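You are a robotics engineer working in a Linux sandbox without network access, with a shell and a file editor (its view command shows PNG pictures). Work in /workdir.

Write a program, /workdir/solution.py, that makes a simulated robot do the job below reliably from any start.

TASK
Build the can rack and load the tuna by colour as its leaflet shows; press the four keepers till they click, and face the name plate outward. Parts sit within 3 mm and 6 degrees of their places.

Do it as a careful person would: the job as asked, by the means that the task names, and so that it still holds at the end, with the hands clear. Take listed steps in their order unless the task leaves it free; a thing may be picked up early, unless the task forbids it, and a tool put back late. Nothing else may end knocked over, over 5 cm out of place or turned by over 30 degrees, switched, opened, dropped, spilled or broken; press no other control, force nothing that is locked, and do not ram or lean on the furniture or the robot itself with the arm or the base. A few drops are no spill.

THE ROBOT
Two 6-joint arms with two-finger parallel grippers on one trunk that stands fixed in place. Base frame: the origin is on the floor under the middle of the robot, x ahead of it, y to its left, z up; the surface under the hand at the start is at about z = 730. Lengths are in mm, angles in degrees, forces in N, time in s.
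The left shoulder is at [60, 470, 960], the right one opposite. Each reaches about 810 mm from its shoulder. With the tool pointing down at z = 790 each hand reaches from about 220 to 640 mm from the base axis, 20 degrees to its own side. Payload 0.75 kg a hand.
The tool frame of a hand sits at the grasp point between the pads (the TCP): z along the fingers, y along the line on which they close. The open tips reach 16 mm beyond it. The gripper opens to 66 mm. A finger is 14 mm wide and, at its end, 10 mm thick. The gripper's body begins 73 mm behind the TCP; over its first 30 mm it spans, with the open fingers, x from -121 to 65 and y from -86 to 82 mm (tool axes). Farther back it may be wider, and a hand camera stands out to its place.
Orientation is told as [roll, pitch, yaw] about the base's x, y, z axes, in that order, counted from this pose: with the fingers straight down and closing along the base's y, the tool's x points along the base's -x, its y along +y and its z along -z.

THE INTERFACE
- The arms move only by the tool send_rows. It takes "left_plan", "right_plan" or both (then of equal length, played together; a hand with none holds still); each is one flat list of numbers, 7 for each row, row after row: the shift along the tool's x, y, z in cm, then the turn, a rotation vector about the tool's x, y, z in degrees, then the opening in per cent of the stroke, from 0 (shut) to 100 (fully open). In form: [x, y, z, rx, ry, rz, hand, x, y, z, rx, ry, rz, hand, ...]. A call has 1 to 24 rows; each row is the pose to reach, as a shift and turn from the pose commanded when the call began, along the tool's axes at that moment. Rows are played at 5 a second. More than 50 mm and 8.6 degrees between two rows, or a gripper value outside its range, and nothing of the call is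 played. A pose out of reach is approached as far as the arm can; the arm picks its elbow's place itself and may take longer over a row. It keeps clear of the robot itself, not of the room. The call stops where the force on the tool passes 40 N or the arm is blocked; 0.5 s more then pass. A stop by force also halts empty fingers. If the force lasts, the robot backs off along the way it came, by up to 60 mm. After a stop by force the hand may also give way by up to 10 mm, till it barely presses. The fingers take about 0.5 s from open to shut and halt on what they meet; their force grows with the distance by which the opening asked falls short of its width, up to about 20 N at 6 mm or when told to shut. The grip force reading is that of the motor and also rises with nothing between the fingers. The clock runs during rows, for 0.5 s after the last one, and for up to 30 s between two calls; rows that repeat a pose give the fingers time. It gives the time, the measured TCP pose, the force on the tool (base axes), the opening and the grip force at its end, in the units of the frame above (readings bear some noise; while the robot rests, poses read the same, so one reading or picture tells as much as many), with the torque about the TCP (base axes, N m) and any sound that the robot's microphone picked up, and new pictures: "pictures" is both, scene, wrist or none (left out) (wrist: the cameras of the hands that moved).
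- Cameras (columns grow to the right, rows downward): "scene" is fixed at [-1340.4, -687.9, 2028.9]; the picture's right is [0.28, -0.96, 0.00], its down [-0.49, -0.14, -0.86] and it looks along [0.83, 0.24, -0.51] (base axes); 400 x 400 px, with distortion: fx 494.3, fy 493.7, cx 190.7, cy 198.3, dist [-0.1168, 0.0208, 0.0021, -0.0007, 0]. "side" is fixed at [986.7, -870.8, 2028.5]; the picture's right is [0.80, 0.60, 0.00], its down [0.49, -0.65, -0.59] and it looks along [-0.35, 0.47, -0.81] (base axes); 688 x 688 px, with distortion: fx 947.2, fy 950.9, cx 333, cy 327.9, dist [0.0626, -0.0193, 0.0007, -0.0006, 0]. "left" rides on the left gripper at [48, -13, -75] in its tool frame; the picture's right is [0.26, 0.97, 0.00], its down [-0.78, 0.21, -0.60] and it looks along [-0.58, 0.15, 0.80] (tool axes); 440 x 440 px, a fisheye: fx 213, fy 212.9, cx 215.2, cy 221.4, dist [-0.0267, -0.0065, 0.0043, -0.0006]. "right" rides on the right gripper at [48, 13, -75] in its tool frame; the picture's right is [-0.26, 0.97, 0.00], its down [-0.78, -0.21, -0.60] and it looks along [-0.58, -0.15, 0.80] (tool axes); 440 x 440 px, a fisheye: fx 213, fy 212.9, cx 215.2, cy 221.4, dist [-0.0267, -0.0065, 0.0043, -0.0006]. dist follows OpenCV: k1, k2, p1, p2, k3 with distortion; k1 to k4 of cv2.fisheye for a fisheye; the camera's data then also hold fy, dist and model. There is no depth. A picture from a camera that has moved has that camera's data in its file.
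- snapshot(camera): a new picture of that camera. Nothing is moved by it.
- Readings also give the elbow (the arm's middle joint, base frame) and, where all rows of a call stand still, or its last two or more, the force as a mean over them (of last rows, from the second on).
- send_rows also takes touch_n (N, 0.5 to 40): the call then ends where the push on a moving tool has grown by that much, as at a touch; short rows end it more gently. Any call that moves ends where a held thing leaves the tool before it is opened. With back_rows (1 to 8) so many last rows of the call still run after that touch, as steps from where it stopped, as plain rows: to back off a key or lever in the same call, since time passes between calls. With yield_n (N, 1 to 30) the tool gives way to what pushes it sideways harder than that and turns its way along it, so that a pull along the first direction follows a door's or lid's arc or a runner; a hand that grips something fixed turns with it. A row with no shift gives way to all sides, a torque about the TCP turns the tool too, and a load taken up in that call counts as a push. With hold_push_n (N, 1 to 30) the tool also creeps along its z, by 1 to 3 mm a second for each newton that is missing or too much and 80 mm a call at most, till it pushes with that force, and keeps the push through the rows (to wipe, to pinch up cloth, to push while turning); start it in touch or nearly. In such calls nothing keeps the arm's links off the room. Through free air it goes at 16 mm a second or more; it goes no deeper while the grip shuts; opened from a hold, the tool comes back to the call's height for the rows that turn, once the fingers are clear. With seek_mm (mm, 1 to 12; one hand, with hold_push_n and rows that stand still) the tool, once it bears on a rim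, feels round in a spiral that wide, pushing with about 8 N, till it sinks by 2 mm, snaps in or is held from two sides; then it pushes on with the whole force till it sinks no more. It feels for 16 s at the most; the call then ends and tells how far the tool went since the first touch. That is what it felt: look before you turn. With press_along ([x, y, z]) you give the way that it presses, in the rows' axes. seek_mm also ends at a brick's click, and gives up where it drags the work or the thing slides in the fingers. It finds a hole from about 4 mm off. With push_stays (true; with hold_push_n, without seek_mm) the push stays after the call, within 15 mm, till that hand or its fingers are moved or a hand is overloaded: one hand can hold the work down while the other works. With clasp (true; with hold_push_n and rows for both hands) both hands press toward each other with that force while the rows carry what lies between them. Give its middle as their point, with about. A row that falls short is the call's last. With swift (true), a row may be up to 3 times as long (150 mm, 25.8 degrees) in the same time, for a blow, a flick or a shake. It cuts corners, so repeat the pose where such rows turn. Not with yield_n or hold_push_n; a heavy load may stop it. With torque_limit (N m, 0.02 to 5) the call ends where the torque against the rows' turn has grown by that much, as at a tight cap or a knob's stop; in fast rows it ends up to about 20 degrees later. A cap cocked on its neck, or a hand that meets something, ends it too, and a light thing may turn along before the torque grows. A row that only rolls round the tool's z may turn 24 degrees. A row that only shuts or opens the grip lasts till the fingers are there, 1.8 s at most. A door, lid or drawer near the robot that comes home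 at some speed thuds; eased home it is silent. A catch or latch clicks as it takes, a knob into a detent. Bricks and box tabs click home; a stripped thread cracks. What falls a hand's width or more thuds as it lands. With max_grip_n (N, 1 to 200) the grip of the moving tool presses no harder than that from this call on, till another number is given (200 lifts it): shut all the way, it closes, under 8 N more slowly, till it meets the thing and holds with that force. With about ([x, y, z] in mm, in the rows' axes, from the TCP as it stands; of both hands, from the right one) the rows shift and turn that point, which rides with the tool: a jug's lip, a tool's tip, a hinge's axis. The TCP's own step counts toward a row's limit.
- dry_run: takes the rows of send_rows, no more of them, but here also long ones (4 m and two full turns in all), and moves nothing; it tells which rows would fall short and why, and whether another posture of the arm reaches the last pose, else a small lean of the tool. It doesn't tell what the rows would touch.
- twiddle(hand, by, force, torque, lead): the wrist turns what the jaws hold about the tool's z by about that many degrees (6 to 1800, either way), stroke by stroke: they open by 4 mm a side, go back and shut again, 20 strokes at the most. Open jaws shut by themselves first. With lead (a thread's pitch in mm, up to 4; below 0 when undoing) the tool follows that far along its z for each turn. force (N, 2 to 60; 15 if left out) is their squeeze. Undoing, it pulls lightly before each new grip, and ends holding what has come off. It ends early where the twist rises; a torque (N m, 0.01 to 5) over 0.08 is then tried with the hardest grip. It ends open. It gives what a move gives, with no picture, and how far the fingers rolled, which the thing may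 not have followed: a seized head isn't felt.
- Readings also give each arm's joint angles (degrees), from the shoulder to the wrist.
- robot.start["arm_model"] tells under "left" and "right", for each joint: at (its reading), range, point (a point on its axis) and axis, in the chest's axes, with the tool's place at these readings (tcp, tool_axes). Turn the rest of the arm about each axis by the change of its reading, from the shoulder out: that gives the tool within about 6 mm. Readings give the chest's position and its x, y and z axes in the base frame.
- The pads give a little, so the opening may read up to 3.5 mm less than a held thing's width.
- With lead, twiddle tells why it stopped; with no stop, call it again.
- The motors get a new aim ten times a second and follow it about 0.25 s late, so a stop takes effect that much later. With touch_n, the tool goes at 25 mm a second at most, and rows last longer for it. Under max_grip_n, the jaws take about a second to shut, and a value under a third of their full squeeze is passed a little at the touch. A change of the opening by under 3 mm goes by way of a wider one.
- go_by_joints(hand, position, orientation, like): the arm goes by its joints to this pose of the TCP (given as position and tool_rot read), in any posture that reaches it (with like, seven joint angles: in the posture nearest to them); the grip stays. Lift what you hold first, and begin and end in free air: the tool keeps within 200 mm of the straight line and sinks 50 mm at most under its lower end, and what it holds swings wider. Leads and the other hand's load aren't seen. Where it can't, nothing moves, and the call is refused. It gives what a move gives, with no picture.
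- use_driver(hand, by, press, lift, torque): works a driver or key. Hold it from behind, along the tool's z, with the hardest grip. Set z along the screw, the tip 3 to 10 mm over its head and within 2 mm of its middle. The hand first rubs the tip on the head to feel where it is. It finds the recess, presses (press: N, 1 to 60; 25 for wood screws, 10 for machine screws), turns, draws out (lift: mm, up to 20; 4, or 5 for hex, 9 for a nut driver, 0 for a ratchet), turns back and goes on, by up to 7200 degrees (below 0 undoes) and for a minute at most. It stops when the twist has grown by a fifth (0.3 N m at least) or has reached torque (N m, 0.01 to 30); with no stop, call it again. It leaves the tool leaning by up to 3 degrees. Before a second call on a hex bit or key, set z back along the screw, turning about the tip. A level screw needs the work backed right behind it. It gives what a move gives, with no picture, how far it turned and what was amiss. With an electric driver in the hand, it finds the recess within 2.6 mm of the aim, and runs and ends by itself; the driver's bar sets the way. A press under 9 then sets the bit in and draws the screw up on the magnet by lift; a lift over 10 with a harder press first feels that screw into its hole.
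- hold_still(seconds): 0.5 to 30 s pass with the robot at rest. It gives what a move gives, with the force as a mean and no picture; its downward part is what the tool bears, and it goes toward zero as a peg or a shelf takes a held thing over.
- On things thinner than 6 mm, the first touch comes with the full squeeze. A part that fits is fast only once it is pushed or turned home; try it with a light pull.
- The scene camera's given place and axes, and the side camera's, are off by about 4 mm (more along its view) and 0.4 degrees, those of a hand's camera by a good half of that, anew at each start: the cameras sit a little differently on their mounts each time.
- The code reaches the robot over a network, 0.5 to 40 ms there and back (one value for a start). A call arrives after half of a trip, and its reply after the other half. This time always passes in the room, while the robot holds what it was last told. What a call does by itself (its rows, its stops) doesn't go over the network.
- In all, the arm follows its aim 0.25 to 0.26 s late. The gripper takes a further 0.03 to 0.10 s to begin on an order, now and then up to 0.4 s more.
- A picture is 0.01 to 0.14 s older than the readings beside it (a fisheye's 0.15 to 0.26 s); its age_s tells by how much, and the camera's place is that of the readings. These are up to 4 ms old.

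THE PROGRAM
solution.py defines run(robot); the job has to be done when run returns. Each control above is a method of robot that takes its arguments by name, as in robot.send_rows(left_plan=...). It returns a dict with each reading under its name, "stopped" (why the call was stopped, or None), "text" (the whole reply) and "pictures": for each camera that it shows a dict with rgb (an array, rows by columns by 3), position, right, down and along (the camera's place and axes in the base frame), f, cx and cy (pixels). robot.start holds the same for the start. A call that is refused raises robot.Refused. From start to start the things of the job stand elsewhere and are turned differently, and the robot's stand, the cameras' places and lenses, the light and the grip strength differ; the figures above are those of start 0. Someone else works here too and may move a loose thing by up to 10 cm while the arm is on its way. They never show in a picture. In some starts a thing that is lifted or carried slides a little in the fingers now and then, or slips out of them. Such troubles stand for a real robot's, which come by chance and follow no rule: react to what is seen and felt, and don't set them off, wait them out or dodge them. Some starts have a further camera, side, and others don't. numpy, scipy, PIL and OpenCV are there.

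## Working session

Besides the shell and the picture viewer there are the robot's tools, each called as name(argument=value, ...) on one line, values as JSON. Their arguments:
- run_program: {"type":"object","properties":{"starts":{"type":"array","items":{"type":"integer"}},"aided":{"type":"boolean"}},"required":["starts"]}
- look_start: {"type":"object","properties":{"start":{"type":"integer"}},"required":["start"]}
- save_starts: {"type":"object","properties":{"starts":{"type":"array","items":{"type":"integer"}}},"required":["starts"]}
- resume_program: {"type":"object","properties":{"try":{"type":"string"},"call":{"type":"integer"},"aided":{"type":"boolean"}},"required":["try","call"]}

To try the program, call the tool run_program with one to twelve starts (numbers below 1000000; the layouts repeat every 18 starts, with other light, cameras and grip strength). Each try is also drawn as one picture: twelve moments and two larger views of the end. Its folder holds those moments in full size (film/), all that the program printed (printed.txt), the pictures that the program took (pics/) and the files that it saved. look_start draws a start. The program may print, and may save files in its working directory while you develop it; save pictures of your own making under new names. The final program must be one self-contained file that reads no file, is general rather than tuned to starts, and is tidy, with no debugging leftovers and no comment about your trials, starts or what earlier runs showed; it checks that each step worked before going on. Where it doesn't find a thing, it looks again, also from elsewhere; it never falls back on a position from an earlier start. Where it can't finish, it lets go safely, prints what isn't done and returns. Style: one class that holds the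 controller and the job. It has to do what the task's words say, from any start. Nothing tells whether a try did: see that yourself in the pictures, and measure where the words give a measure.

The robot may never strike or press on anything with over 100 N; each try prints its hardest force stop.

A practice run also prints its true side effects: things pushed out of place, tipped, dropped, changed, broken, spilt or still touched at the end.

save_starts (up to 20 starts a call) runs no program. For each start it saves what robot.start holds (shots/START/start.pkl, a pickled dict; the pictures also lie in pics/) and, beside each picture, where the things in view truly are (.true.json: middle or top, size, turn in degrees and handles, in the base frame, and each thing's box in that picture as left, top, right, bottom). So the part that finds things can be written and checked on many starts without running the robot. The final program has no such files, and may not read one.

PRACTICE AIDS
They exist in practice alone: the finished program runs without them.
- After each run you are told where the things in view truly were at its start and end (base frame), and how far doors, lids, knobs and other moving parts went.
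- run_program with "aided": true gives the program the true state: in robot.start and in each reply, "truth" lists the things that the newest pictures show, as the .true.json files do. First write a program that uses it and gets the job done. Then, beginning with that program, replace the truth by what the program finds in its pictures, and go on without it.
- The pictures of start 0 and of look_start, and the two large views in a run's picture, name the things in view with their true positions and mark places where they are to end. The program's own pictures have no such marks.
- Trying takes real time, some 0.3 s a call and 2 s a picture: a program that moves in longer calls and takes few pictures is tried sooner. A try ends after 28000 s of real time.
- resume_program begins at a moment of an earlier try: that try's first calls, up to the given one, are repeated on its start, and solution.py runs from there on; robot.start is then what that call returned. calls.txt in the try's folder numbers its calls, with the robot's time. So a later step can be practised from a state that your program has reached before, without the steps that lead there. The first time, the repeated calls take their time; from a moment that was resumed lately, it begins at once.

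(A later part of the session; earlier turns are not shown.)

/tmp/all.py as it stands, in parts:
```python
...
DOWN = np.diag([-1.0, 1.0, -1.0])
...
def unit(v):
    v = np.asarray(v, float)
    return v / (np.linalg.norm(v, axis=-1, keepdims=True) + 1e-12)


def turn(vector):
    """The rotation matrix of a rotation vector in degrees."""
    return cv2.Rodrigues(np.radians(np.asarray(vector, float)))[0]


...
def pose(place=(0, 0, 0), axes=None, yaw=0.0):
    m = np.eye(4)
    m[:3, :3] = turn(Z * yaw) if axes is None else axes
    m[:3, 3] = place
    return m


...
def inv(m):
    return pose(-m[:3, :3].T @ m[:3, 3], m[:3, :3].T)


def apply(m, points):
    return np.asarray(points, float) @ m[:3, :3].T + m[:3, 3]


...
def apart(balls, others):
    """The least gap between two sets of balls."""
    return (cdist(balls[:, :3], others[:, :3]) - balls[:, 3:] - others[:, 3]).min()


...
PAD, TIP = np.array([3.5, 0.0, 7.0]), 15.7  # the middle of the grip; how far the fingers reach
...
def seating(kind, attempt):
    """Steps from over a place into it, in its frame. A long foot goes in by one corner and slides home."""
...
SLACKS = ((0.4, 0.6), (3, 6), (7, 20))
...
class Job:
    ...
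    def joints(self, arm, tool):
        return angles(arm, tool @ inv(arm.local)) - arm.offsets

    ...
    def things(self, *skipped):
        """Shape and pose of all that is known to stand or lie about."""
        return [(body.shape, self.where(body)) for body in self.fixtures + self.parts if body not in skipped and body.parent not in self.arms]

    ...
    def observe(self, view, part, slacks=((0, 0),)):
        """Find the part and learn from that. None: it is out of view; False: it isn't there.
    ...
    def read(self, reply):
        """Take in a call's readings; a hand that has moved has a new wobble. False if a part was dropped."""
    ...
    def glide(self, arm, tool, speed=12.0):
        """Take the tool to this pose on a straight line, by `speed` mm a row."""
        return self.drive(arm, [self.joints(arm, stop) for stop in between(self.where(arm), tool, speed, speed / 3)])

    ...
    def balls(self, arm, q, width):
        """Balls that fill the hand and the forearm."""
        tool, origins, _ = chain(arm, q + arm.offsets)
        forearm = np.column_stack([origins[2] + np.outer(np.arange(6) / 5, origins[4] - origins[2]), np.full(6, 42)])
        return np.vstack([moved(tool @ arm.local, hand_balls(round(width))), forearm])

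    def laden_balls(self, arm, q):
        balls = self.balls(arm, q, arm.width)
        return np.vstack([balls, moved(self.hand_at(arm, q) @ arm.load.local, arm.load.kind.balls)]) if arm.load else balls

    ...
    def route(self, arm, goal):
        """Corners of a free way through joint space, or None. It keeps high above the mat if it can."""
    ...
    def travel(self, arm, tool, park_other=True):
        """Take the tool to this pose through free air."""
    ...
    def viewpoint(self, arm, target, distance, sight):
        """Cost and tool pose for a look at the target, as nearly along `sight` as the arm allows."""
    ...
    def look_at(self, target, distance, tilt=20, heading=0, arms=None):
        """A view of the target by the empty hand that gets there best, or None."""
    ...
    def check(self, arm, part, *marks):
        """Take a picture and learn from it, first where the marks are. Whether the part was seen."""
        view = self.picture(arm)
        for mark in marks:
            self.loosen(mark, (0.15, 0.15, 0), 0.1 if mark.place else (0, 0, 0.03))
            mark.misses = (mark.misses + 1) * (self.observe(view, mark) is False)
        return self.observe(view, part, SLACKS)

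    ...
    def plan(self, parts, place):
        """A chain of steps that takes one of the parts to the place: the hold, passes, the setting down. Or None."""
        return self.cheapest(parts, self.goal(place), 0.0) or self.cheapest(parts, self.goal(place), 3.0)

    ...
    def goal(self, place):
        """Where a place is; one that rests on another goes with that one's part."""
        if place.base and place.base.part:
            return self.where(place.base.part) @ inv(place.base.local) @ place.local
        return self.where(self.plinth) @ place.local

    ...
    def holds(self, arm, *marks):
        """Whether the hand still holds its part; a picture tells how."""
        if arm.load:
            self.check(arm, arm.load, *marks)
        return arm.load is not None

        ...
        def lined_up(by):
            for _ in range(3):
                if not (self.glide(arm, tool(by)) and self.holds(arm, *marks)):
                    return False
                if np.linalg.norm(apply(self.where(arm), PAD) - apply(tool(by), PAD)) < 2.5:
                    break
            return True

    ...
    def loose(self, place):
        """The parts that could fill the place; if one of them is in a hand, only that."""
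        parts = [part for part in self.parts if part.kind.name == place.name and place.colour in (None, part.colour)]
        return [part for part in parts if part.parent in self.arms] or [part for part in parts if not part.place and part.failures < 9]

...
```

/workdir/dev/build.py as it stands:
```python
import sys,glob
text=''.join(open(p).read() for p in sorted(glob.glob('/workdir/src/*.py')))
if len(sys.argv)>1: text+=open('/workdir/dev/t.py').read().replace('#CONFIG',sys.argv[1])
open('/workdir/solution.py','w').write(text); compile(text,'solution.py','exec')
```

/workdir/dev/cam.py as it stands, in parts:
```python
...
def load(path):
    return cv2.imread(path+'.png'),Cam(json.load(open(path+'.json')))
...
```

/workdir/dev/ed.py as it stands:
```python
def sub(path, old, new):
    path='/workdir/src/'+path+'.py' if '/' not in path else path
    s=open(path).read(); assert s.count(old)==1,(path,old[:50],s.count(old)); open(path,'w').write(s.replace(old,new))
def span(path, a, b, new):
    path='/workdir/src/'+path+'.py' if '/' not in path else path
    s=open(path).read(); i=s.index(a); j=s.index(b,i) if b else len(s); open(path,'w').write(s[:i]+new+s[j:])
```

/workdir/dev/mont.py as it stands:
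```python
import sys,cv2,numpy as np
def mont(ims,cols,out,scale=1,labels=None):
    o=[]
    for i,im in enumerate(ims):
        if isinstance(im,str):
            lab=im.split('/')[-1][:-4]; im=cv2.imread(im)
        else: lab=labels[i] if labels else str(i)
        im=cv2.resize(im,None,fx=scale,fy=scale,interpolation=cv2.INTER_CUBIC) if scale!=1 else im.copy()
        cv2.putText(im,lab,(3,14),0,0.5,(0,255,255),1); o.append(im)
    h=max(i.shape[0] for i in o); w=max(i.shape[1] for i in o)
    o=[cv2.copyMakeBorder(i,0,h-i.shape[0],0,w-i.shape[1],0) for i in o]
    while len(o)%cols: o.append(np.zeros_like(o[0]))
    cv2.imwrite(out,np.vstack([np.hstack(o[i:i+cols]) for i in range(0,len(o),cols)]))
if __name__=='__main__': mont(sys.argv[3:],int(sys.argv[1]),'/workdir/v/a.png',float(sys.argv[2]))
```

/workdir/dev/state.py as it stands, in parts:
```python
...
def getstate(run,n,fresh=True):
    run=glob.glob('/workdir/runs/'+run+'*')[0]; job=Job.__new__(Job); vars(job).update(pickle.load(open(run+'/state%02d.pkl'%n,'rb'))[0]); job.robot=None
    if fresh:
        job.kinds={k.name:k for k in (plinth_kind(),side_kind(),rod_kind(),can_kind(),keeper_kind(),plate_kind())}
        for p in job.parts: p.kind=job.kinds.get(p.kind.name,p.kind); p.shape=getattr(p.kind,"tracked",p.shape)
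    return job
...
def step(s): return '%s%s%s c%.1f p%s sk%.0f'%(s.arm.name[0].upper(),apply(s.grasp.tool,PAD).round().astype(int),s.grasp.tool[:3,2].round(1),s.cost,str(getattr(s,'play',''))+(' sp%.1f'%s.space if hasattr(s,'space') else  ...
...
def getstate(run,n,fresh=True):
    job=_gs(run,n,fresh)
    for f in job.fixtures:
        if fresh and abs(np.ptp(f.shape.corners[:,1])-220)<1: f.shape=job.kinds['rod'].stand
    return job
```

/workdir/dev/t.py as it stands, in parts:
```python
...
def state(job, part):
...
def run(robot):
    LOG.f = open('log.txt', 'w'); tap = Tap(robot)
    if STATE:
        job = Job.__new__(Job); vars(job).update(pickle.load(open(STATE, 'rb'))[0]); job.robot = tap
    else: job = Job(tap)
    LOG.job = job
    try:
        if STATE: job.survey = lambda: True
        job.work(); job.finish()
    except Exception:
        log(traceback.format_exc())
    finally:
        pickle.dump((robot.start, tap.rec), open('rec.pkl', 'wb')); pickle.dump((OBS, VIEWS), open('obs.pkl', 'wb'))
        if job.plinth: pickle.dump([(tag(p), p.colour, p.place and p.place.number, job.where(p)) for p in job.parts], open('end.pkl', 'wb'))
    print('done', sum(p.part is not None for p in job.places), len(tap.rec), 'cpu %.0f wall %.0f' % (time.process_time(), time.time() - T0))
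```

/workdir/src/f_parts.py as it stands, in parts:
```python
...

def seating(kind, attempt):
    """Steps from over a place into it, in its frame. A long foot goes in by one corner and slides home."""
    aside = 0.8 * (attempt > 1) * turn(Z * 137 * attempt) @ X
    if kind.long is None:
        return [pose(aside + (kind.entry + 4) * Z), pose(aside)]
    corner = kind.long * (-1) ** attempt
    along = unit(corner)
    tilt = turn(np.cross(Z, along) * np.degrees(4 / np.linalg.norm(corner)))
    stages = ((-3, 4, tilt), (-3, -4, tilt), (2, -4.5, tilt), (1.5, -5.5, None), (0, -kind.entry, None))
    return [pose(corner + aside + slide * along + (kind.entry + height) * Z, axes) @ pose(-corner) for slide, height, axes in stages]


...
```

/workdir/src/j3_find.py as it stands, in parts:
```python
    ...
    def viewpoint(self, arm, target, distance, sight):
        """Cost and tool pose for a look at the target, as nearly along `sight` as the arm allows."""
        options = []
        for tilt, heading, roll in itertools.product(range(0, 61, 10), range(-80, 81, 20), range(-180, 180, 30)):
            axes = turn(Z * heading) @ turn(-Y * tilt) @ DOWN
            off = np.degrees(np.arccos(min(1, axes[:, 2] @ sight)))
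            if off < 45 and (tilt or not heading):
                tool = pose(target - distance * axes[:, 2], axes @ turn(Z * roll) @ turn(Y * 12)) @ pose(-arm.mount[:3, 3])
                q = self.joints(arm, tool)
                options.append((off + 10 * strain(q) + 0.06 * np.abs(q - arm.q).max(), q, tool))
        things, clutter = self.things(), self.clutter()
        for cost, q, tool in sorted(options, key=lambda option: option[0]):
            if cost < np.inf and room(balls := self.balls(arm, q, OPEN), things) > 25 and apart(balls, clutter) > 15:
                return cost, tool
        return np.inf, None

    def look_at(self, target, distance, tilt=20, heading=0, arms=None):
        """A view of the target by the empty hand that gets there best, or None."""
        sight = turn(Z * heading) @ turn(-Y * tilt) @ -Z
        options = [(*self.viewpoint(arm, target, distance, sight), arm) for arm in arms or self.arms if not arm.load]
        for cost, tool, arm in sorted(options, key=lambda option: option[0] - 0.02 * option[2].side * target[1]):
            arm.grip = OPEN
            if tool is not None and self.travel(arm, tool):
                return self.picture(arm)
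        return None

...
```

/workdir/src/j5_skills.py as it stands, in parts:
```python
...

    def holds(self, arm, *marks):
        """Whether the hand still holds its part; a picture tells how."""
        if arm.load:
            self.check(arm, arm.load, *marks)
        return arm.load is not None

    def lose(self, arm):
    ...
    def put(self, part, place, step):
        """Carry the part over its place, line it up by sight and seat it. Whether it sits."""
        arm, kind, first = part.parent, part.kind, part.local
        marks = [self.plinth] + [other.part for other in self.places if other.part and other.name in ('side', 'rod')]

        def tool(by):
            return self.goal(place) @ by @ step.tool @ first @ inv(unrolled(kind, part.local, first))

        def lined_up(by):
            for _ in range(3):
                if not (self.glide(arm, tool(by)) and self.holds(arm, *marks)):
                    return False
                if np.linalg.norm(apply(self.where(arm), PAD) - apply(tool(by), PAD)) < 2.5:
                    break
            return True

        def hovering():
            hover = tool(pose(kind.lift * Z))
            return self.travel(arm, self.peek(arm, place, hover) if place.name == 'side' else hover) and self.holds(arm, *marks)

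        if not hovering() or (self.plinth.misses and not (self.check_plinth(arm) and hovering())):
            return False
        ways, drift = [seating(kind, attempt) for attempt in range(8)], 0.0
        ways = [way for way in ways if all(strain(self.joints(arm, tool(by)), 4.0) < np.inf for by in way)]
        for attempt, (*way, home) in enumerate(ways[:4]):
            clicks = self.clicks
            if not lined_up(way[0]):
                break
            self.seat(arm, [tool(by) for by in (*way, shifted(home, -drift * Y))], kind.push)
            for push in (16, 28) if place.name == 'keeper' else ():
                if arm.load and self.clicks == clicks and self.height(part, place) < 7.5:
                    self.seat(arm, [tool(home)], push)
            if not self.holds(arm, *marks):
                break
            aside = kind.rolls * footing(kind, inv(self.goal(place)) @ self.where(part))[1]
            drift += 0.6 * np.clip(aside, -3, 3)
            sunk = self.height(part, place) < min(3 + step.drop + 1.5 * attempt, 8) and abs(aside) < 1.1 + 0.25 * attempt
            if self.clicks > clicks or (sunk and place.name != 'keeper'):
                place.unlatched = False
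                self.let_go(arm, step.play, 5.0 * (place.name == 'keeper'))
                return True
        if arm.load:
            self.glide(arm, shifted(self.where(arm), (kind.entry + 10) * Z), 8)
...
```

```bash
cd /workdir; python - <<'E'
import sys; sys.path.insert(0,'dev')
from ed import *
sub('j3_find',"""        things, clutter = self.things(), self.clutter()
        for cost""","""        things, clutter, other = self.things(), self.clutter(), self.other(arm)
        if other.load:
            clutter = np.vstack([clutter, self.laden_balls(other, other.q) + (0, 0, 0, 45)])
        for cost""")
sub('j3_find',"if tool is not None and self.travel(arm, tool):","if tool is not None and self.travel(arm, tool, not self.other(arm).load):")
sub('j5_skills','''    def holds(self, arm, *marks):
        """Whether the hand still holds its part; a picture tells how."""
        if arm.load:
            self.check(arm, arm.load, *marks)
        return arm.load is not None
''','''    def holds(self, arm, *marks, onlooker=None):
        """Whether the hand still holds its part; a picture tells how, and so does one by an onlooking hand."""
        for eye in (arm, onlooker):
            if eye and arm.load:
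                self.check(eye, arm.load, *marks)
        return arm.load is not None

    def look_on(self, arm, place):
        """A hand sees its plate only edge on. Bring the other one to see its face; that hand, or None."""
        other = self.other(arm)
        view = self.look_at(apply(self.goal(place), 30 * Z), 220, 35, -25 * other.side, [other])
        if view:
            self.observe(view, self.plinth)
            self.observe(view, arm.load, SLACKS)
        return view and other
''')
sub('j5_skills',"""        arm, kind, first = part.parent, part.kind, part.local
        marks""","""        arm, kind, first, onlooker = part.parent, part.kind, part.local, None
        grip = apply(step.tool, PAD) @ unit(kind.ends)
        marks""")
sub('j5_skills',"if not (self.glide(arm, tool(by)) and self.holds(arm, *marks)):","if not (self.glide(arm, tool(by)) and self.holds(arm, *marks, onlooker=onlooker)):")
sub('j5_skills',"""        ways, drift = [seating(kind, attempt) for attempt in range(8)], 0.0
""","""        ways, drift = [seating(kind, attempt, -1 if grip < -45 else 1) for attempt in range(8)], 0.0
""")
sub('j5_skills',"""            clicks = self.clicks
            if not lined_up(way[0]):""","""            if place.name == 'plate' and not onlooker and (attempt or part.refused or abs(grip) > 45):
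                onlooker = self.look_on(arm, place)
            clicks = self.clicks
            if not lined_up(way[0]):""")
sub('j5_skills',"""            if not self.holds(arm, *marks):
                break
            aside""","""            if not self.holds(arm, *marks, onlooker=onlooker):
                break
            aside""")
sub('f_parts','''def seating(kind, attempt):
    """Steps from over a place into it, in its frame. A long foot goes in by one corner and slides home."""''','''def seating(kind, attempt, end=1):
    """Steps from over a place into it, in its frame. A long foot goes in by one corner and slides home.

    The corners take turns, beginning with this end.
    """''')
sub('f_parts',"corner = kind.long * (-1) ** attempt","corner = kind.long * end * (-1) ** attempt")
E
cat > dev/u15.py <<'E'
exec(open('/workdir/dev/state.py').read())
job=getstate(sys.argv[1],10); place=job.places[10]; part=job.loose(place)[0]
steps=job.plan([part],place); print([step(s) for s in steps]); end=steps[-1]; arm=end.arm
part.parent=arm; part.local=inv(end.tool); arm.load=part; part.width=3; arm.width=2
for h in (32,0):
    arm.q=job.joints(arm,job.goal(place)@pose(h*Z)@end.tool); other=job.other(arm); other.q=job.joints(other,pose((400,400*other.side,1010),DOWN))
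    for tilt,hd in ((35,25),(45,15),(25,0),(35,45)):
        sight=turn(Z*-hd*other.side)@turn(-Y*tilt)@-Z; tg=apply(job.goal(place),30*Z)
        c,tool=job.viewpoint(other,tg,220,sight)
        if tool is None: print(h,tilt,hd,None); continue
        eye=(tool@other.mount)[:3,3]; q=job.joints(other,tool)
        print(h,tilt,hd,'cost %.0f'%c,'sight',unit(tg-eye).round(2),'tcp',tool[:3,3].round(),'apart %.0f'%apart(job.balls(other,q,66),job.laden_balls(arm,arm.q)),'route',job.route(other,q) is not None)
E
python dev/u15.py 018_start1803; python dev/u15.py 018_start1804; python dev/u15.py 018_start1816; python dev/u15.py 018_start1812
```

```text
['R[ 0 25 26][ 0.  0. -1.] c1.9 p22.0 sk0', 'L[  0 -54  31][ 0.   0.7 -0.8] c7.0 p16 sk0', 'L[  0 -54  31][ 0.   0.7 -0.8] c10.9 p6.0 sk0']
32 35 25 cost 13 sight [ 0.49  0.41 -0.77] tcp [552. -57. 897.] apart 72 route True
32 45 15 cost 9 sight [ 0.72  0.26 -0.64] tcp [515. -32. 890.] apart 75 route True
32 25 0 cost 17 sight [ 0.32  0.12 -0.94] tcp [532. -33. 900.] apart 63 route True
32 35 45 cost 9 sight [ 0.49  0.41 -0.77] tcp [552. -57. 897.] apart 72 route True
0 35 25 cost 13 sight [ 0.49  0.41 -0.77] tcp [552. -57. 897.] apart 69 route True
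0 45 15 cost 9 sight [ 0.72  0.26 -0.64] tcp [515. -32. 890.] apart 76 route True
0 25 0 cost 17 sight [ 0.32  0.12 -0.94] tcp [532. -33. 900.] apart 71 route True
0 35 45 cost 9 sight [ 0.49  0.41 -0.77] tcp [552. -57. 897.] apart 69 route True
['R[ 0  0 26][ 0.   0.3 -1. ] c2.4 p22.0 sk0', 'R[ 0  0 26][ 0.   0.3 -1. ] c2.5 p6.0 sk0']
32 35 25 cost 22 sight [ 0.72 -0.26 -0.64] tcp [387.  -4. 838.] apart 73 route True
32 45 15 cost 13 sight [ 0.72 -0.26 -0.64] tcp [387.  -4. 838.] apart 73 route True
32 25 0 cost 34 sight [ 0.72 -0.26 -0.64] tcp [387.  -4. 838.] apart 73 route True
32 35 45 cost 20 sight [ 0.32 -0.56 -0.77] tcp [452.  50. 859.] apart 62 route True
0 35 25 cost 35 sight [ 0.38 -0.66 -0.64] tcp [446.  60. 838.] apart 66 route True
0 45 15 cost 40 sight [ 0.59 -0.49 -0.64] tcp [411.  33. 838.] apart 65 route True
0 25 0 cost 47 sight [ 0.11 -0.63 -0.77] tcp [471.  57. 860.] apart 61 route True
0 35 45 cost 26 sight [ 0.38 -0.66 -0.64] tcp [446.  60. 838.] apart 66 route True
['R[ 0  0 26][ 0.   0.3 -1. ] c1.9 p22.0 sk0', 'R[ 0  0 26][ 0.   0.3 -1. ] c2.8 p6.0 sk0']
32 35 25 cost 22 sight [ 0.72 -0.26 -0.64] tcp [376.   1. 841.] apart 66 route True
32 45 15 cost 13 sight [ 0.72 -0.26 -0.64] tcp [376.   1. 841.] apart 66 route True
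32 25 0 cost 34 sight [ 0.72 -0.26 -0.64] tcp [376.   1. 841.] apart 66 route True
32 35 45 cost 24 sight [ 0.59 -0.49 -0.64] tcp [389.  23. 843.] apart 65 route True
0 35 25 cost 39 sight [ 0.38 -0.66 -0.64] tcp [419.  55. 843.] apart 64 route True
0 45 15 cost 44 sight [ 0.38 -0.66 -0.64] tcp [419.  55. 843.] apart 64 route True
0 25 0 cost 53 sight [ 0.38 -0.66 -0.64] tcp [419.  55. 843.] apart 64 route True
0 35 45 cost 29 sight [ 0.38 -0.66 -0.64] tcp [419.  55. 843.] apart 64 route True
['R[ 0  0 26][ 0.   0.3 -1. ] c2.1 p22.0 sk0', 'R[ 0  0 26][ 0.   0.3 -1. ] c2.6 p6.0 sk0']
32 35 25 cost 24 sight [ 0.72 -0.26 -0.64] tcp [390.   6. 842.] apart 63 route True
32 45 15 cost 15 sight [ 0.72 -0.26 -0.64] tcp [390.   6. 842.] apart 63 route True
32 25 0 cost 36 sight [ 0.72 -0.26 -0.64] tcp [390.   6. 842.] apart 63 route True
32 35 45 cost 24 sight [ 0.59 -0.49 -0.64] tcp [390.  11. 837.] apart 71 route True
0 35 25 cost 35 sight [ 0.38 -0.66 -0.64] tcp [437.  53. 836.] apart 65 route True
0 45 15 cost 40 sight [ 0.59 -0.49 -0.64] tcp [402.  27. 836.] apart 64 route True
0 25 0 cost 50 sight [ 0.38 -0.66 -0.64] tcp [437.  53. 836.] apart 65 route True
0 35 45 cost 26 sight [ 0.38 -0.66 -0.64] tcp [437.  53. 836.] apart 65 route True
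```

```bash
cd /workdir; python - <<'E'
import sys; sys.path.insert(0,'dev')
from ed import *
sub('j5_skills',"220, 35, -25 * other.side, [other])","220, 45, -20 * other.side, [other])")
E
cp runs/018_start1803/state10.pkl /workdir/dev/s1803_10.pkl; cp runs/018_start1821/state10.pkl /workdir/dev/s1821_10.pkl
python dev/build.py "CAP=130; ONLY=(10,); STATE='/workdir/dev/s1803_10.pkl'"; python -c "
import pickle,sys
exec(open('dev/tools.py').read())
print(pickle.load(open('dev/s1803_10.pkl','rb'))[1])"; sed -n 326,331p runs/018_start1803/calls.txt | cut -c1-120
```

```text
328
326 873.6 s send_rows
327 875.2 s send_rows
328 875.2 s snapshot
329 884.1 s send_rows
330 889.3 s send_rows
331 889.3 s snapshot
```

resume_program(try="018_start1803", call=328, aided=true)

```text
start 1803: the program ran to its end; ended at 874 s after 0 calls; force stops 0; side effects: none; picture: runs/019_start1803/film.png
truly, at the start (base frame, mm): bamboo plinth middle [500.0, 6.0, 752.0], turned 95.0 degrees; stepped side middle [510.0, 301.0, 789.0], turned 180.0 degrees; stepped side middle [562.0, 300.0, 789.0], turned 180.0 degrees; collared rod middle [304.0, 303.0, 759.0], turned -90.0 degrees; collared rod middle [344.0, 302.0, 759.0], turned -90.0 degrees; collared rod middle [384.0, 302.0, 759.0], turned -90.0 degrees; collared rod middle [424.0, 302.0, 759.0], turned -90.0 degrees; small tuna can middle [315.0, -293.0, 778.0], turned 180.0 degrees; small tuna can middle [425.0, -231.0, 778.0], turned 180.0 degrees; small tuna can middle [316.0, -169.0, 778.0], turned 180.0 degrees; small tuna can middle [314.0, -355.0, 778.0], turned 180.0 degrees; small tuna can middle [425.0, -293.0, 778.0], turned 180.0 degrees; small tuna can middle [315.0, -231.0, 778.0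], turned 180.0 degrees; small tuna can middle [426.0, -169.0, 778.0], turned 180.0 degrees; small tuna can middle [424.0, -355.0, 778.0], turned 180.0 degrees; name plate middle [319.0, 20.0, 764.0], turned -90.0 degrees
truly, at the end (base frame, mm): bamboo plinth middle [499.0, 6.0, 752.0], turned 95.0 degrees; stepped side middle [485.0, 117.0, 794.0], turned 95.0 degrees; stepped side middle [505.0, -106.0, 794.0], turned 95.0 degrees; collared rod middle [480.0, 4.0, 830.0], turned 95.0 degrees; collared rod middle [432.0, 0.0, 830.0], turned -85.0 degrees; collared rod middle [511.0, 7.0, 785.0], turned -85.0 degrees; collared rod middle [558.0, 12.0, 785.0], turned -85.0 degrees; small tuna can middle [315.0, -293.0, 778.0], turned 180.0 degrees; small tuna can middle [425.0, -231.0, 778.0], turned 180.0 degrees; small tuna can middle [316.0, -169.0, 778.0], turned 180.0 degrees; small tuna can middle [314.0, -355.0, 778.0], turned 180.0 degrees; small tuna can middle [425.0, -293.0, 778.0], turned 180.0 degrees; small tuna can middle [315.0, -231.0, 778.0], turned 180.0 degrees; small tuna can middle [426.0, -169.0, 778.0], turned 180.0 degrees; small tuna can middle [424.0, -355.0, 778.0], turned 180.0 degrees; name plate middle [319.0, 20.0, 764.0], turned -90.0 degrees
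done 10 0 cpu 2 wall 913
```

```bash
cd /workdir; cat runs/019_start1803/log.txt | tail -20
```

```text
  0 p0      0s fill #9keeper
  0 p0      0s fill #10plate
  0 p0      0s  Traceback (most recent call last):
  File "solution.py", line 2082, in run
    job.work(); job.finish()
    ~~~~~~~~^^
  File "solution.py", line 1942, in work
    if not all(self.fill(place) for place in self.places) or self.review():
           ~~~^^^^^^^^^^^^^^^^^^^^^^^^^^^^^^^^^^^^^^^^^^^
  File "solution.py", line 1942, in <genexpr>
    if not all(self.fill(place) for place in self.places) or self.review():
               ~~~~~~~~~^^^^^^^
  File "solution.py", line 2023, in g
    t0 = time.process_time(); out = f(self, *a, **k)
                                    ~^^^^^^^^^^^^^^^
  File "solution.py", line 2039, in fill
    pickle.dump(({k: x for k, x in vars(job).items() if k != 'robot'}, len(job.robot.rec)), open('state%02d.pkl' % place.number, 'wb'))
    ~~~~~~~~~~~^^^^^^^^^^^^^^^^^^^^^^^^^^^^^^^^^^^^^^^^^^^^^^^^^^^^^^^^^^^^^^^^^^^^^^^^^^^^^^^^^^^^^^^^^^^^^^^^^^^^^^^^^^^^^^^^^^^^^^^^
AttributeError: Can't get local object 'run.<locals>.<lambda>'
```

```bash
cd /workdir; sed -i "s/if STATE: job.survey = lambda: True/if STATE: Job.survey = lambda s: True/" dev/t.py; python dev/build.py "CAP=130; ONLY=(10,); STATE='/workdir/dev/s1803_10.pkl'"
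```

```text
(no output)
```

resume_program(try="018_start1803", call=328, aided=true)

```text
start 1803: the program ran to its end; ended at 1105 s after 123 calls; force stops 0; side effects: none; picture: runs/020_start1803/film.png
truly, at the start (base frame, mm): bamboo plinth middle [500.0, 6.0, 752.0], turned 95.0 degrees; stepped side middle [510.0, 301.0, 789.0], turned 180.0 degrees; stepped side middle [562.0, 300.0, 789.0], turned 180.0 degrees; collared rod middle [304.0, 303.0, 759.0], turned -90.0 degrees; collared rod middle [344.0, 302.0, 759.0], turned -90.0 degrees; collared rod middle [384.0, 302.0, 759.0], turned -90.0 degrees; collared rod middle [424.0, 302.0, 759.0], turned -90.0 degrees; small tuna can middle [315.0, -293.0, 778.0], turned 180.0 degrees; small tuna can middle [425.0, -231.0, 778.0], turned 180.0 degrees; small tuna can middle [316.0, -169.0, 778.0], turned 180.0 degrees; small tuna can middle [314.0, -355.0, 778.0], turned 180.0 degrees; small tuna can middle [425.0, -293.0, 778.0], turned 180.0 degrees; small tuna can middle [315.0, -231.0, 778.0], turned 180.0 degrees; small tuna can middle [426.0, -169.0, 778.0], turned 180.0 degrees; small tuna can middle [424.0, -355.0, 778.0], turned 180.0 degrees; name plate middle [319.0, 20.0, 764.0], turned -90.0 degrees
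truly, at the end (base frame, mm): bamboo plinth middle [499.0, 6.0, 752.0], turned 95.0 degrees; stepped side middle [485.0, 117.0, 793.0], turned 95.0 degrees; stepped side middle [505.0, -106.0, 793.0], turned 95.0 degrees; collared rod middle [388.0, -14.0, 799.0], turned 124.0 degrees; collared rod middle [433.0, -1.0, 830.0], turned -85.0 degrees; collared rod middle [510.0, 7.0, 785.0], turned -85.0 degrees; collared rod middle [558.0, 12.0, 785.0], turned -85.0 degrees; small tuna can middle [315.0, -293.0, 778.0], turned 180.0 degrees; small tuna can middle [425.0, -231.0, 778.0], turned 180.0 degrees; small tuna can middle [316.0, -169.0, 778.0], turned 180.0 degrees; small tuna can middle [314.0, -355.0, 778.0], turned 180.0 degrees; small tuna can middle [425.0, -293.0, 778.0], turned 180.0 degrees; small tuna can middle [315.0, -231.0, 778.0], turned 180.0 degrees; small tuna can middle [426.0, -169.0, 778.0], turned 180.0 degrees; small tuna can middle [424.0, -355.0, 778.0], turned 180.0 degrees; name plate middle [583.0, 13.0, 768.0], turned 95.0 degrees
done 11 123 cpu 61 wall 456
```

```bash
cd /workdir; r=runs/020_start1803; cp -r $r/pics $r/p; grep -v "^ *0 p0" $r/log.txt | cut -c1-200 | head -120
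```

```text
  3 p1    889s   check R plate6 -> True share 0.84 errP (0.8 1.3 0.2) tilt 0
  5 p2    890s   check R plate6 -> True share 0.86 errP (0.4 1.7 0.6) tilt 0
  7 p3    892s   check R plate6 -> True share 0.88 errP (0.1 1.8 0.3) tilt 0
  8 p3    893s   grab plate6 R[(0 25 26)](0.0 0.0 -1.0) c1.9 play22.0 -> True width 1.8
 10 p4    895s   check R plate6 -> True share 0.87 held (0.1 -0.3 0.3 -0.5 0.2 -0.1) errP (0.5 2.0 -0.7) tilt 0
 10 p4    895s  plan [plate6] #10plate -> [R[(0 24 25)](-0.0 -0.0 -1.0) c0.0 play, L[(0 -54 31)](0.0 0.7 -0.8) c6.9 play16, L[(0 -54 31)](0.0 0.7 -0.8) c10.8 play6.0] 
 10 p4    895s  hand_over plate6 L[(0 -54 31)](0.0 0.7 -0.8) c6.9 play16
 13 p5    905s   check R plate6 -> True share 0.68 held (0.2 -0.4 0.6 -0.5 0.3 0.1) errP (-3.5 2.9 -0.4) tilt 88
 16 p6    914s   check L plate6 -> None share 0.68 held (0.2 -0.4 0.6 -0.5 0.3 0.1) errP (-3.3 2.9 -0.2) tilt 88
 18 p7    916s   check L plate6 -> True share 0.59 held (0.1 -0.2 0.9 -0.7 0.2 0.1) errP (-2.8 2.8 -0.1) tilt 88
 20 p8    918s   check L plate6 -> True share 0.63 held (-0.5 -0.5 3.1 -1.4 -0.0 0.3) errP (-0.2 2.6 -1.0) tilt 88
 22 p8    922s   grab plate6 L[(0 -54 31)](0.0 0.7 -0.8) c6.9 play16 -> True width 1.8
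 24 p8    924s   !! send_rows None ['right hand out of reach, approached as far as the arm can: row 1 (row 1: the arm would meet the other arm; short by 13.0 mm and 1.0 degrees)']
 24 p8    924s   glide R (394 -96 948) -> False 
 29 p9    937s   check L plate6 -> None share 0.63 held (0.0 0.0 0.0 0.0 0.0 0.0) errP (-0.8 3.1 -0.8) tilt 88
 29 p9    937s  plan [plate6] #10plate -> [L[(0 -54 30)](0.0 0.7 -0.8) c0.0 play, L[(0 -54 30)](0.0 0.7 -0.8) c7.6 play6.0] 
 29 p9    937s  put plate6 #10plate L[(0 -54 30)](0.0 0.7 -0.8) c7.6 play6.0
 32 p10   948s   check L plate6 -> True share 0.80 held (-0.1 -0.6 -0.6 -0.5 0.3 -0.1) vs place (2.5 -2.5 36.1)(0.5 -0.3 -0.1) errP (-1.6 2.0 1.2) tilt 2
 36 p12   958s   check L plate6 -> True share 0.84 held (-0.8 -2.3 1.3 -2.2 -1.2 0.4) vs place (2.7 2.0 24.0)(4.3 -0.9 -1.1) errP (-1.4 -0.3 2.0) tilt 4 MISSrod22
 37 p13   958s   check R plate6 -> True share 0.55 held (-0.8 -2.8 1.6 -1.7 -1.4 0.4) vs place (2.8 2.4 23.1)(3.9 -0.8 -1.1) errP (-1.4 -0.8 1.2) tilt 4
 38 p13   966s   seat L [5] -> True left (3.5 -1.7 7.8)F(-10 6 8) push 2
 39 p14   966s   check L plate6 -> True share 0.73 held (-0.7 -2.8 1.7 -1.7 -1.3 0.4) vs place (-4.0 2.4 13.6)(0.8 0.8 0.0) errP (-1.1 -1.3 0.7) tilt 1
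 40 p15   966s   check R plate6 -> True share 0.62 held (-0.7 -3.1 1.9 -1.6 -1.3 0.5) vs place (-3.9 2.6 13.3)(0.7 0.8 -0.0) errP (-1.2 -1.5 0.4) tilt 1
 42 p16   969s   check L plate6 -> True share 0.90 held (-0.7 -3.2 1.7 -1.6 -1.3 0.4) vs place (1.4 -5.9 13.3)(-4.4 -0.8 0.6) errP (-1.5 -2.0 0.3) tilt 5
 43 p17   969s   check R plate6 -> True share 0.54 held (-0.7 -3.2 1.8 -1.6 -1.3 0.4) vs place (1.4 -5.9 13.2)(-4.3 -0.8 0.5) errP (-1.5 -2.1 0.3) tilt 5
 45 p18   972s   check L plate6 -> True share 0.99 held (-0.6 -3.3 1.9 -1.5 -1.1 0.3) vs place (-0.1 -4.3 26.1)(-4.0 -0.3 0.4) errP (-1.1 -1.4 0.2) tilt 4
 46 p19   972s   check R plate6 -> True share 0.74 held (-0.7 -3.1 1.8 -1.9 -1.2 0.3) vs place (-0.1 -4.2 26.6)(-3.6 -0.2 0.4) errP (-1.0 -1.4 -0.3) tilt 4 MISSplinth4
 48 p19   980s   seat L [5] -> True left (-0.1 -3.0 1.8)F(-4 2 5) push 2
 49 p20   980s   check L plate6 -> None share 0.74 held (-0.7 -3.1 1.7 -1.9 -1.2 0.3) vs place (0.1 3.4 7.1)(0.6 -0.0 -0.0) errP (-0.8 -0.6 -1.8) tilt 3
 50 p21   980s   check R plate6 -> True share 0.59 held (-0.7 -2.5 2.6 -4.5 -1.2 0.2) vs place (-0.1 4.5 8.9)(3.1 0.0 0.2) errP (-0.6 -1.0 -0.0) tilt 4
 52 p22   984s   check L plate6 -> True share 0.88 held (-0.6 -2.6 2.4 -4.4 -1.1 0.4) vs place (-0.0 3.0 28.2)(3.9 -0.0 -0.2) errP (-0.8 -1.2 0.3) tilt 4
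 53 p23   984s   check R plate6 -> True share 0.73 held (-0.7 -2.6 2.2 -4.6 -1.3 0.4) vs place (-0.0 3.2 28.6)(4.2 0.1 -0.3) errP (-0.9 -1.3 0.7) tilt 4 MISSplinth4
 55 p24   986s   check L plate6 -> True share 0.94 held (-0.6 -2.7 2.1 -4.6 -1.1 0.5) vs place (-0.6 2.3 27.1)(3.9 0.1 -0.1) errP (-0.4 -1.4 0.2) tilt 4
 56 p25   986s   check R plate6 -> True share 0.74 held (-0.7 -2.6 1.9 -4.6 -1.2 0.5) vs place (-0.6 2.1 27.2)(3.9 0.2 -0.2) errP (-0.4 -1.3 0.3) tilt 4 MISSplinth4
 57 p25   993s   seat L [5] -> True left (4.2 -0.7 7.8)F(-7 5 8) push 2
 58 p26   993s   check L plate6 -> True share 0.68 held (-0.6 -2.6 1.9 -4.6 -1.2 0.5) vs place (-4.4 0.2 13.3)(0.8 0.7 0.7) errP (-0.8 -1.1 0.4) tilt 1
 59 p27   993s   check R plate6 -> True share 0.62 held (-0.6 -2.8 2.1 -4.4 -1.3 0.5) vs place (-4.4 0.4 12.9)(0.6 0.8 0.7) errP (-0.8 -1.3 0.0) tilt 1
 61 p28   997s   check L plate6 -> True share 0.78 held (-0.6 -2.9 2.0 -4.4 -1.2 0.4) vs place (-0.0 -1.9 17.6)(-3.9 -0.3 -0.1) errP (-4.9 -0.7 -8.3) tilt 3 MISSplinth4 MISSside20 MISSrod24 MISSrod19
 62 p29   997s   check R plate6 -> True share 0.60 held (-0.9 0.2 5.6 -4.5 -0.9 0.3) vs place (0.3 -5.2 14.3)(-3.8 -0.5 0.1) errP (0.5 -1.5 -0.6) tilt 4
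 64 p30  1000s   check L plate6 -> True share 0.75 held (-1.3 -0.7 6.0 -3.6 -1.6 -0.9) vs place (-5.1 -0.3 34.3)(-4.1 1.7 1.4) errP (2.7 -2.1 -0.6) tilt 3
 65 p31  1000s   check R plate6 -> True share 0.61 held (-1.1 -0.6 6.8 -3.5 -1.4 -1.0) vs place (-5.3 -0.5 33.5)(-4.1 1.5 1.5) errP (2.9 -1.9 -1.4) tilt 3
 65 p31  1000s   glide L (589 64 823) -> False 
 66 p31  1004s  plan [plate6] #10plate -> [L[(-1 -55 37)](0.0 0.6 -0.8) c0.0 play, R[(0 0 26)](0.0 -1.0 -0.3) c3.9 play16, L[(0 -54 31)](0.0 0.7 -0.8) c5.4 play16, L[(0 -54 31)](0.0 0.7 -0.8) c11.6 pl
 66 p31  1004s  hand_over plate6 R[(0 0 26)](0.0 -1.0 -0.3) c3.9 play16
 69 p32  1014s   check L plate6 -> None share 0.61 held (-1.1 -0.6 6.8 -3.5 -1.4 -1.0) errP (-5.3 -0.4 -5.0) tilt 58
 72 p33  1021s   check R plate6 -> True share 0.81 held (-1.0 1.2 2.4 -4.3 -0.6 -0.0) errP (-2.8 2.7 -0.3) tilt 58
 74 p34  1024s   check R plate6 -> True share 0.88 held (-0.2 -0.7 1.1 -4.1 -0.1 -0.0) errP (-1.2 1.9 0.3) tilt 58
 76 p34  1026s   grab plate6 R[(0 0 26)](0.0 -1.0 -0.3) c3.9 play16 -> True width 2.4
 80 p35  1034s   check R plate6 -> None share 0.88 held (0.0 0.0 0.0 0.0 0.0 0.0) errP (-1.0 1.2 -0.8) tilt 58
 80 p35  1034s  plan [plate6] #10plate -> [R[(0 -1 25)](0.0 -1.0 -0.3) c0.0 play, L[(0 -54 31)](0.0 0.7 -0.8) c5.3 play16, L[(0 -54 31)](0.0 0.7 -0.8) c11.5 play6.0] 
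 80 p35  1034s  hand_over plate6 L[(0 -54 31)](0.0 0.7 -0.8) c5.3 play16
 82 p36  1036s   check R plate6 -> None share 0.88 held (0.0 0.0 0.0 0.0 0.0 0.0) errP (-1.6 1.5 -0.5) tilt 61
 84 p37  1040s   check L plate6 -> True share 0.84 held (0.0 -0.1 -0.5 -1.1 0.1 -0.2) errP (-1.7 1.9 0.2) tilt 61
 86 p38  1042s   check L plate6 -> True share 0.80 held (0.0 -0.0 -0.5 -1.3 0.1 -0.3) errP (-1.7 1.8 0.1) tilt 61
 89 p39  1044s   check L plate6 -> True share 0.78 held (0.1 -0.3 -1.3 0.0 -0.3 -0.5) errP (-0.8 1.7 0.1) tilt 61
 91 p39  1046s   grab plate6 L[(0 -54 31)](0.0 0.7 -0.8) c5.3 play16 -> True width 1.6
 96 p40  1057s   check L plate6 -> None share 0.78 held (0.0 0.0 0.0 0.0 0.0 0.0) errP (-0.9 1.8 0.4) tilt 61
 96 p40  1057s  plan [plate6] #10plate -> [L[(0 -55 31)](-0.0 0.7 -0.8) c0.0 play, L[(0 -55 31)](-0.0 0.7 -0.8) c7.8 play6.0] 
 96 p40  1057s  put plate6 #10plate L[(0 -55 31)](-0.0 0.7 -0.8) c7.8 play6.0
 98 p41  1062s   check L plate6 -> True share 0.90 held (-0.1 -0.4 -0.4 -0.2 0.4 0.2) vs place (0.3 -0.4 38.3)(0.3 -0.1 -0.4) errP (-1.3 0.9 1.4) tilt 1
102 p43  1070s   check L plate6 -> True share 0.71 held (-0.3 -1.9 2.6 -1.2 -0.6 0.3) vs place (2.6 1.8 22.2)(3.7 -1.6 -0.3) errP (-1.0 -1.3 -0.7) tilt 4 MISSrod22
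103 p44  1070s   check R plate6 -> True share 0.58 held (-0.3 -2.0 2.3 -1.0 -0.6 0.3) vs place (2.6 1.8 22.3)(3.5 -1.6 -0.3) errP (-1.1 -1.3 -0.6) tilt 4 MISSrod22
105 p45  1073s   check L plate6 -> True share 0.77 held (-0.3 -2.2 2.3 -0.9 -0.4 0.2) vs place (-0.5 3.8 27.9)(3.8 -0.2 0.1) errP (-0.3 -1.0 -0.0) tilt 4 MISSrod22
106 p46  1073s   check R plate6 -> True share 0.74 held (-0.4 -2.2 2.0 -1.0 -0.7 0.3) vs place (-0.5 3.8 28.3)(3.9 0.1 -0.0) errP (-0.4 -1.0 0.4) tilt 4 MISSplinth4 MISSrod22
108 p47  1076s   check L plate6 -> True share 0.80 held (-0.3 -2.1 2.0 -1.0 -0.6 0.3) vs place (0.4 4.3 28.9)(4.1 0.0 -0.3) errP (-1.2 -1.4 0.0) tilt 4 MISSrod22
109 p48  1076s   check R plate6 -> True share 0.74 held (-0.4 -2.0 1.8 -1.0 -0.7 0.3) vs place (0.4 4.1 29.1)(4.1 0.2 -0.3) errP (-1.3 -1.3 0.2) tilt 4 MISSplinth4 MISSrod22
111 p48  1084s   seat L [5] -> True left (-0.3 -0.8 -0.3)F(-0 0 1) push 2
112 p49  1084s   check L plate6 -> None share 0.74 held (-0.4 -1.9 1.8 -1.0 -0.7 0.3) vs place (0.5 0.7 4.4)(-0.0 0.5 -0.3) errP (-0.6 -1.1 0.5) tilt 1 MISSrod22
113 p50  1084s   check R plate6 -> True share 0.63 held (-0.4 -1.9 2.0 -0.8 -0.8 0.3) vs place (0.5 0.5 3.9)(-0.2 0.6 -0.3) errP (-0.7 -1.0 0.1) tilt 1 MISSrod22
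117 p51  1089s  check L plate6 -> None share 0.63 vs place (0.4 0.5 3.1)(-0.2 0.8 -0.5) errP (-0.6 -1.0 3.3) tilt 0
121 p52  1102s  judge L plate6 -> None OK
121 p52  1102s fill #11can
121 p52  1102s fill #12can
121 p52  1102s fill #13can
121 p52  1102s fill #14can
121 p52  1102s fill #15can
121 p52  1102s fill #16can
121 p52  1102s fill #17can
121 p52  1102s fill #18can
121 p52  1102s review 
123 p53  1105s  Traceback (most recent call last):
  File "solution.py", line 2082, in run
    job.work(); job.finish()
    ~~~~~~~~^^
  File "solution.py", line 1942, in work
    if not all(self.fill(place) for place in self.places) or self.review():
                                                             ~~~~~~~~~~~^^
  File "solution.py", line 2023, in g
    t0 = time.process_time(); out = f(self, *a, **k)
                                    ~^^^^^^^^^^^^^^^
  File "solution.py", line 1932, in review
    seen = self.observe(view, place.part, SLACKS)
  File "solution.py", line 1127, in observe
    if part.parent in self.arms:
       ^^^^^^^^^^^
AttributeError: 'NoneType' object has no attribute 'parent'
```

View /workdir/runs/020_start1803/film.png

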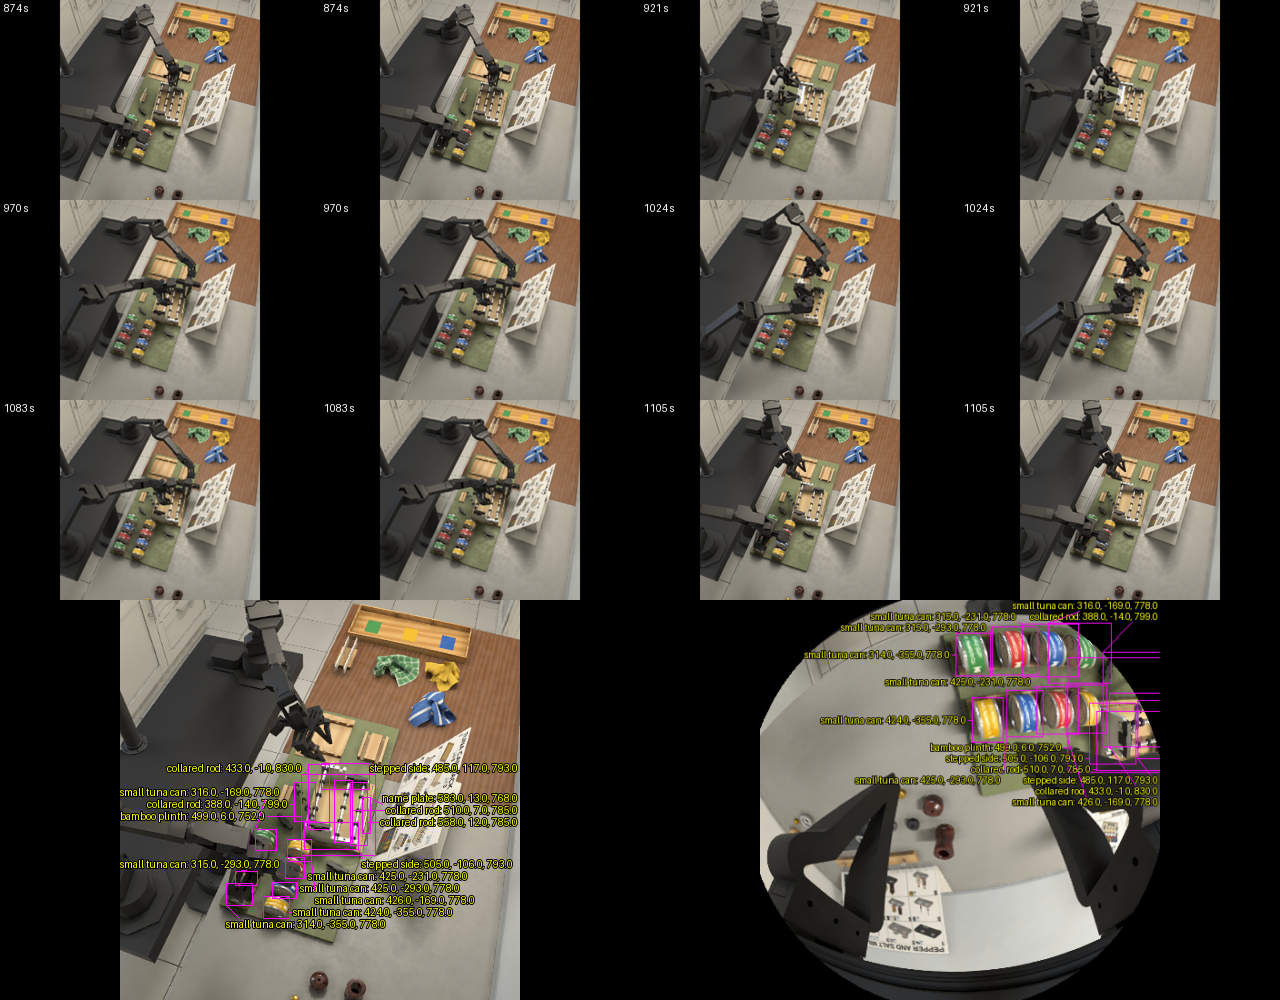

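```bash
cd /workdir; python - <<'E'
import pickle,numpy as np
start,rec=pickle.load(open('runs/020_start1803/rec.pkl','rb'))
last=None;pic=0
for i,(name,k,r) in enumerate(rec):
    if name=='snapshot':
        pic+=1
        t=r.get('truth') or []
        rods=[tuple(np.round(x['centre']).astype(int)) for x in t if 'rod' in x['name']]
        pl=[tuple(np.round(x['centre'],0).astype(int)) for x in t if 'plinth' in x['name']]
        s=str([tuple(int(v) for v in x) for x in rods+pl])
        if s!=last: print(i+1,'p',pic,k,s)
        last=s
    elif 'heard' in r.get('text',''): print(i+1,[l for l in r['text'].split('\n') if 'heard' in l])
print(set(x['name'] for n,k,r in rec for x in (r.get('truth') or [])))
E
```

```text
3 p 1 {'camera': 'right'} [(480, 4, 830), (432, 0, 830), (511, 7, 785), (558, 12, 785), (499, 6, 752)]
69 p 32 {'camera': 'left'} [(425, -25, 908), (422, -1, 831), (504, 7, 799), (551, 11, 806), (499, 6, 752)]
72 p 33 {'camera': 'right'} [(427, -26, 911), (424, 0, 831), (505, 8, 796), (552, 12, 802), (499, 6, 752)]
74 p 34 {'camera': 'right'} [(428, -25, 911), (424, 2, 831), (506, 9, 795), (553, 13, 801), (499, 6, 752)]
80 p 35 {'camera': 'right'} [(388, -14, 799), (433, -1, 830), (510, 7, 785), (558, 12, 785), (499, 6, 752)]
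{'stepped side', 'small tuna can', 'bamboo plinth', 'collared rod', 'name plate'}
```

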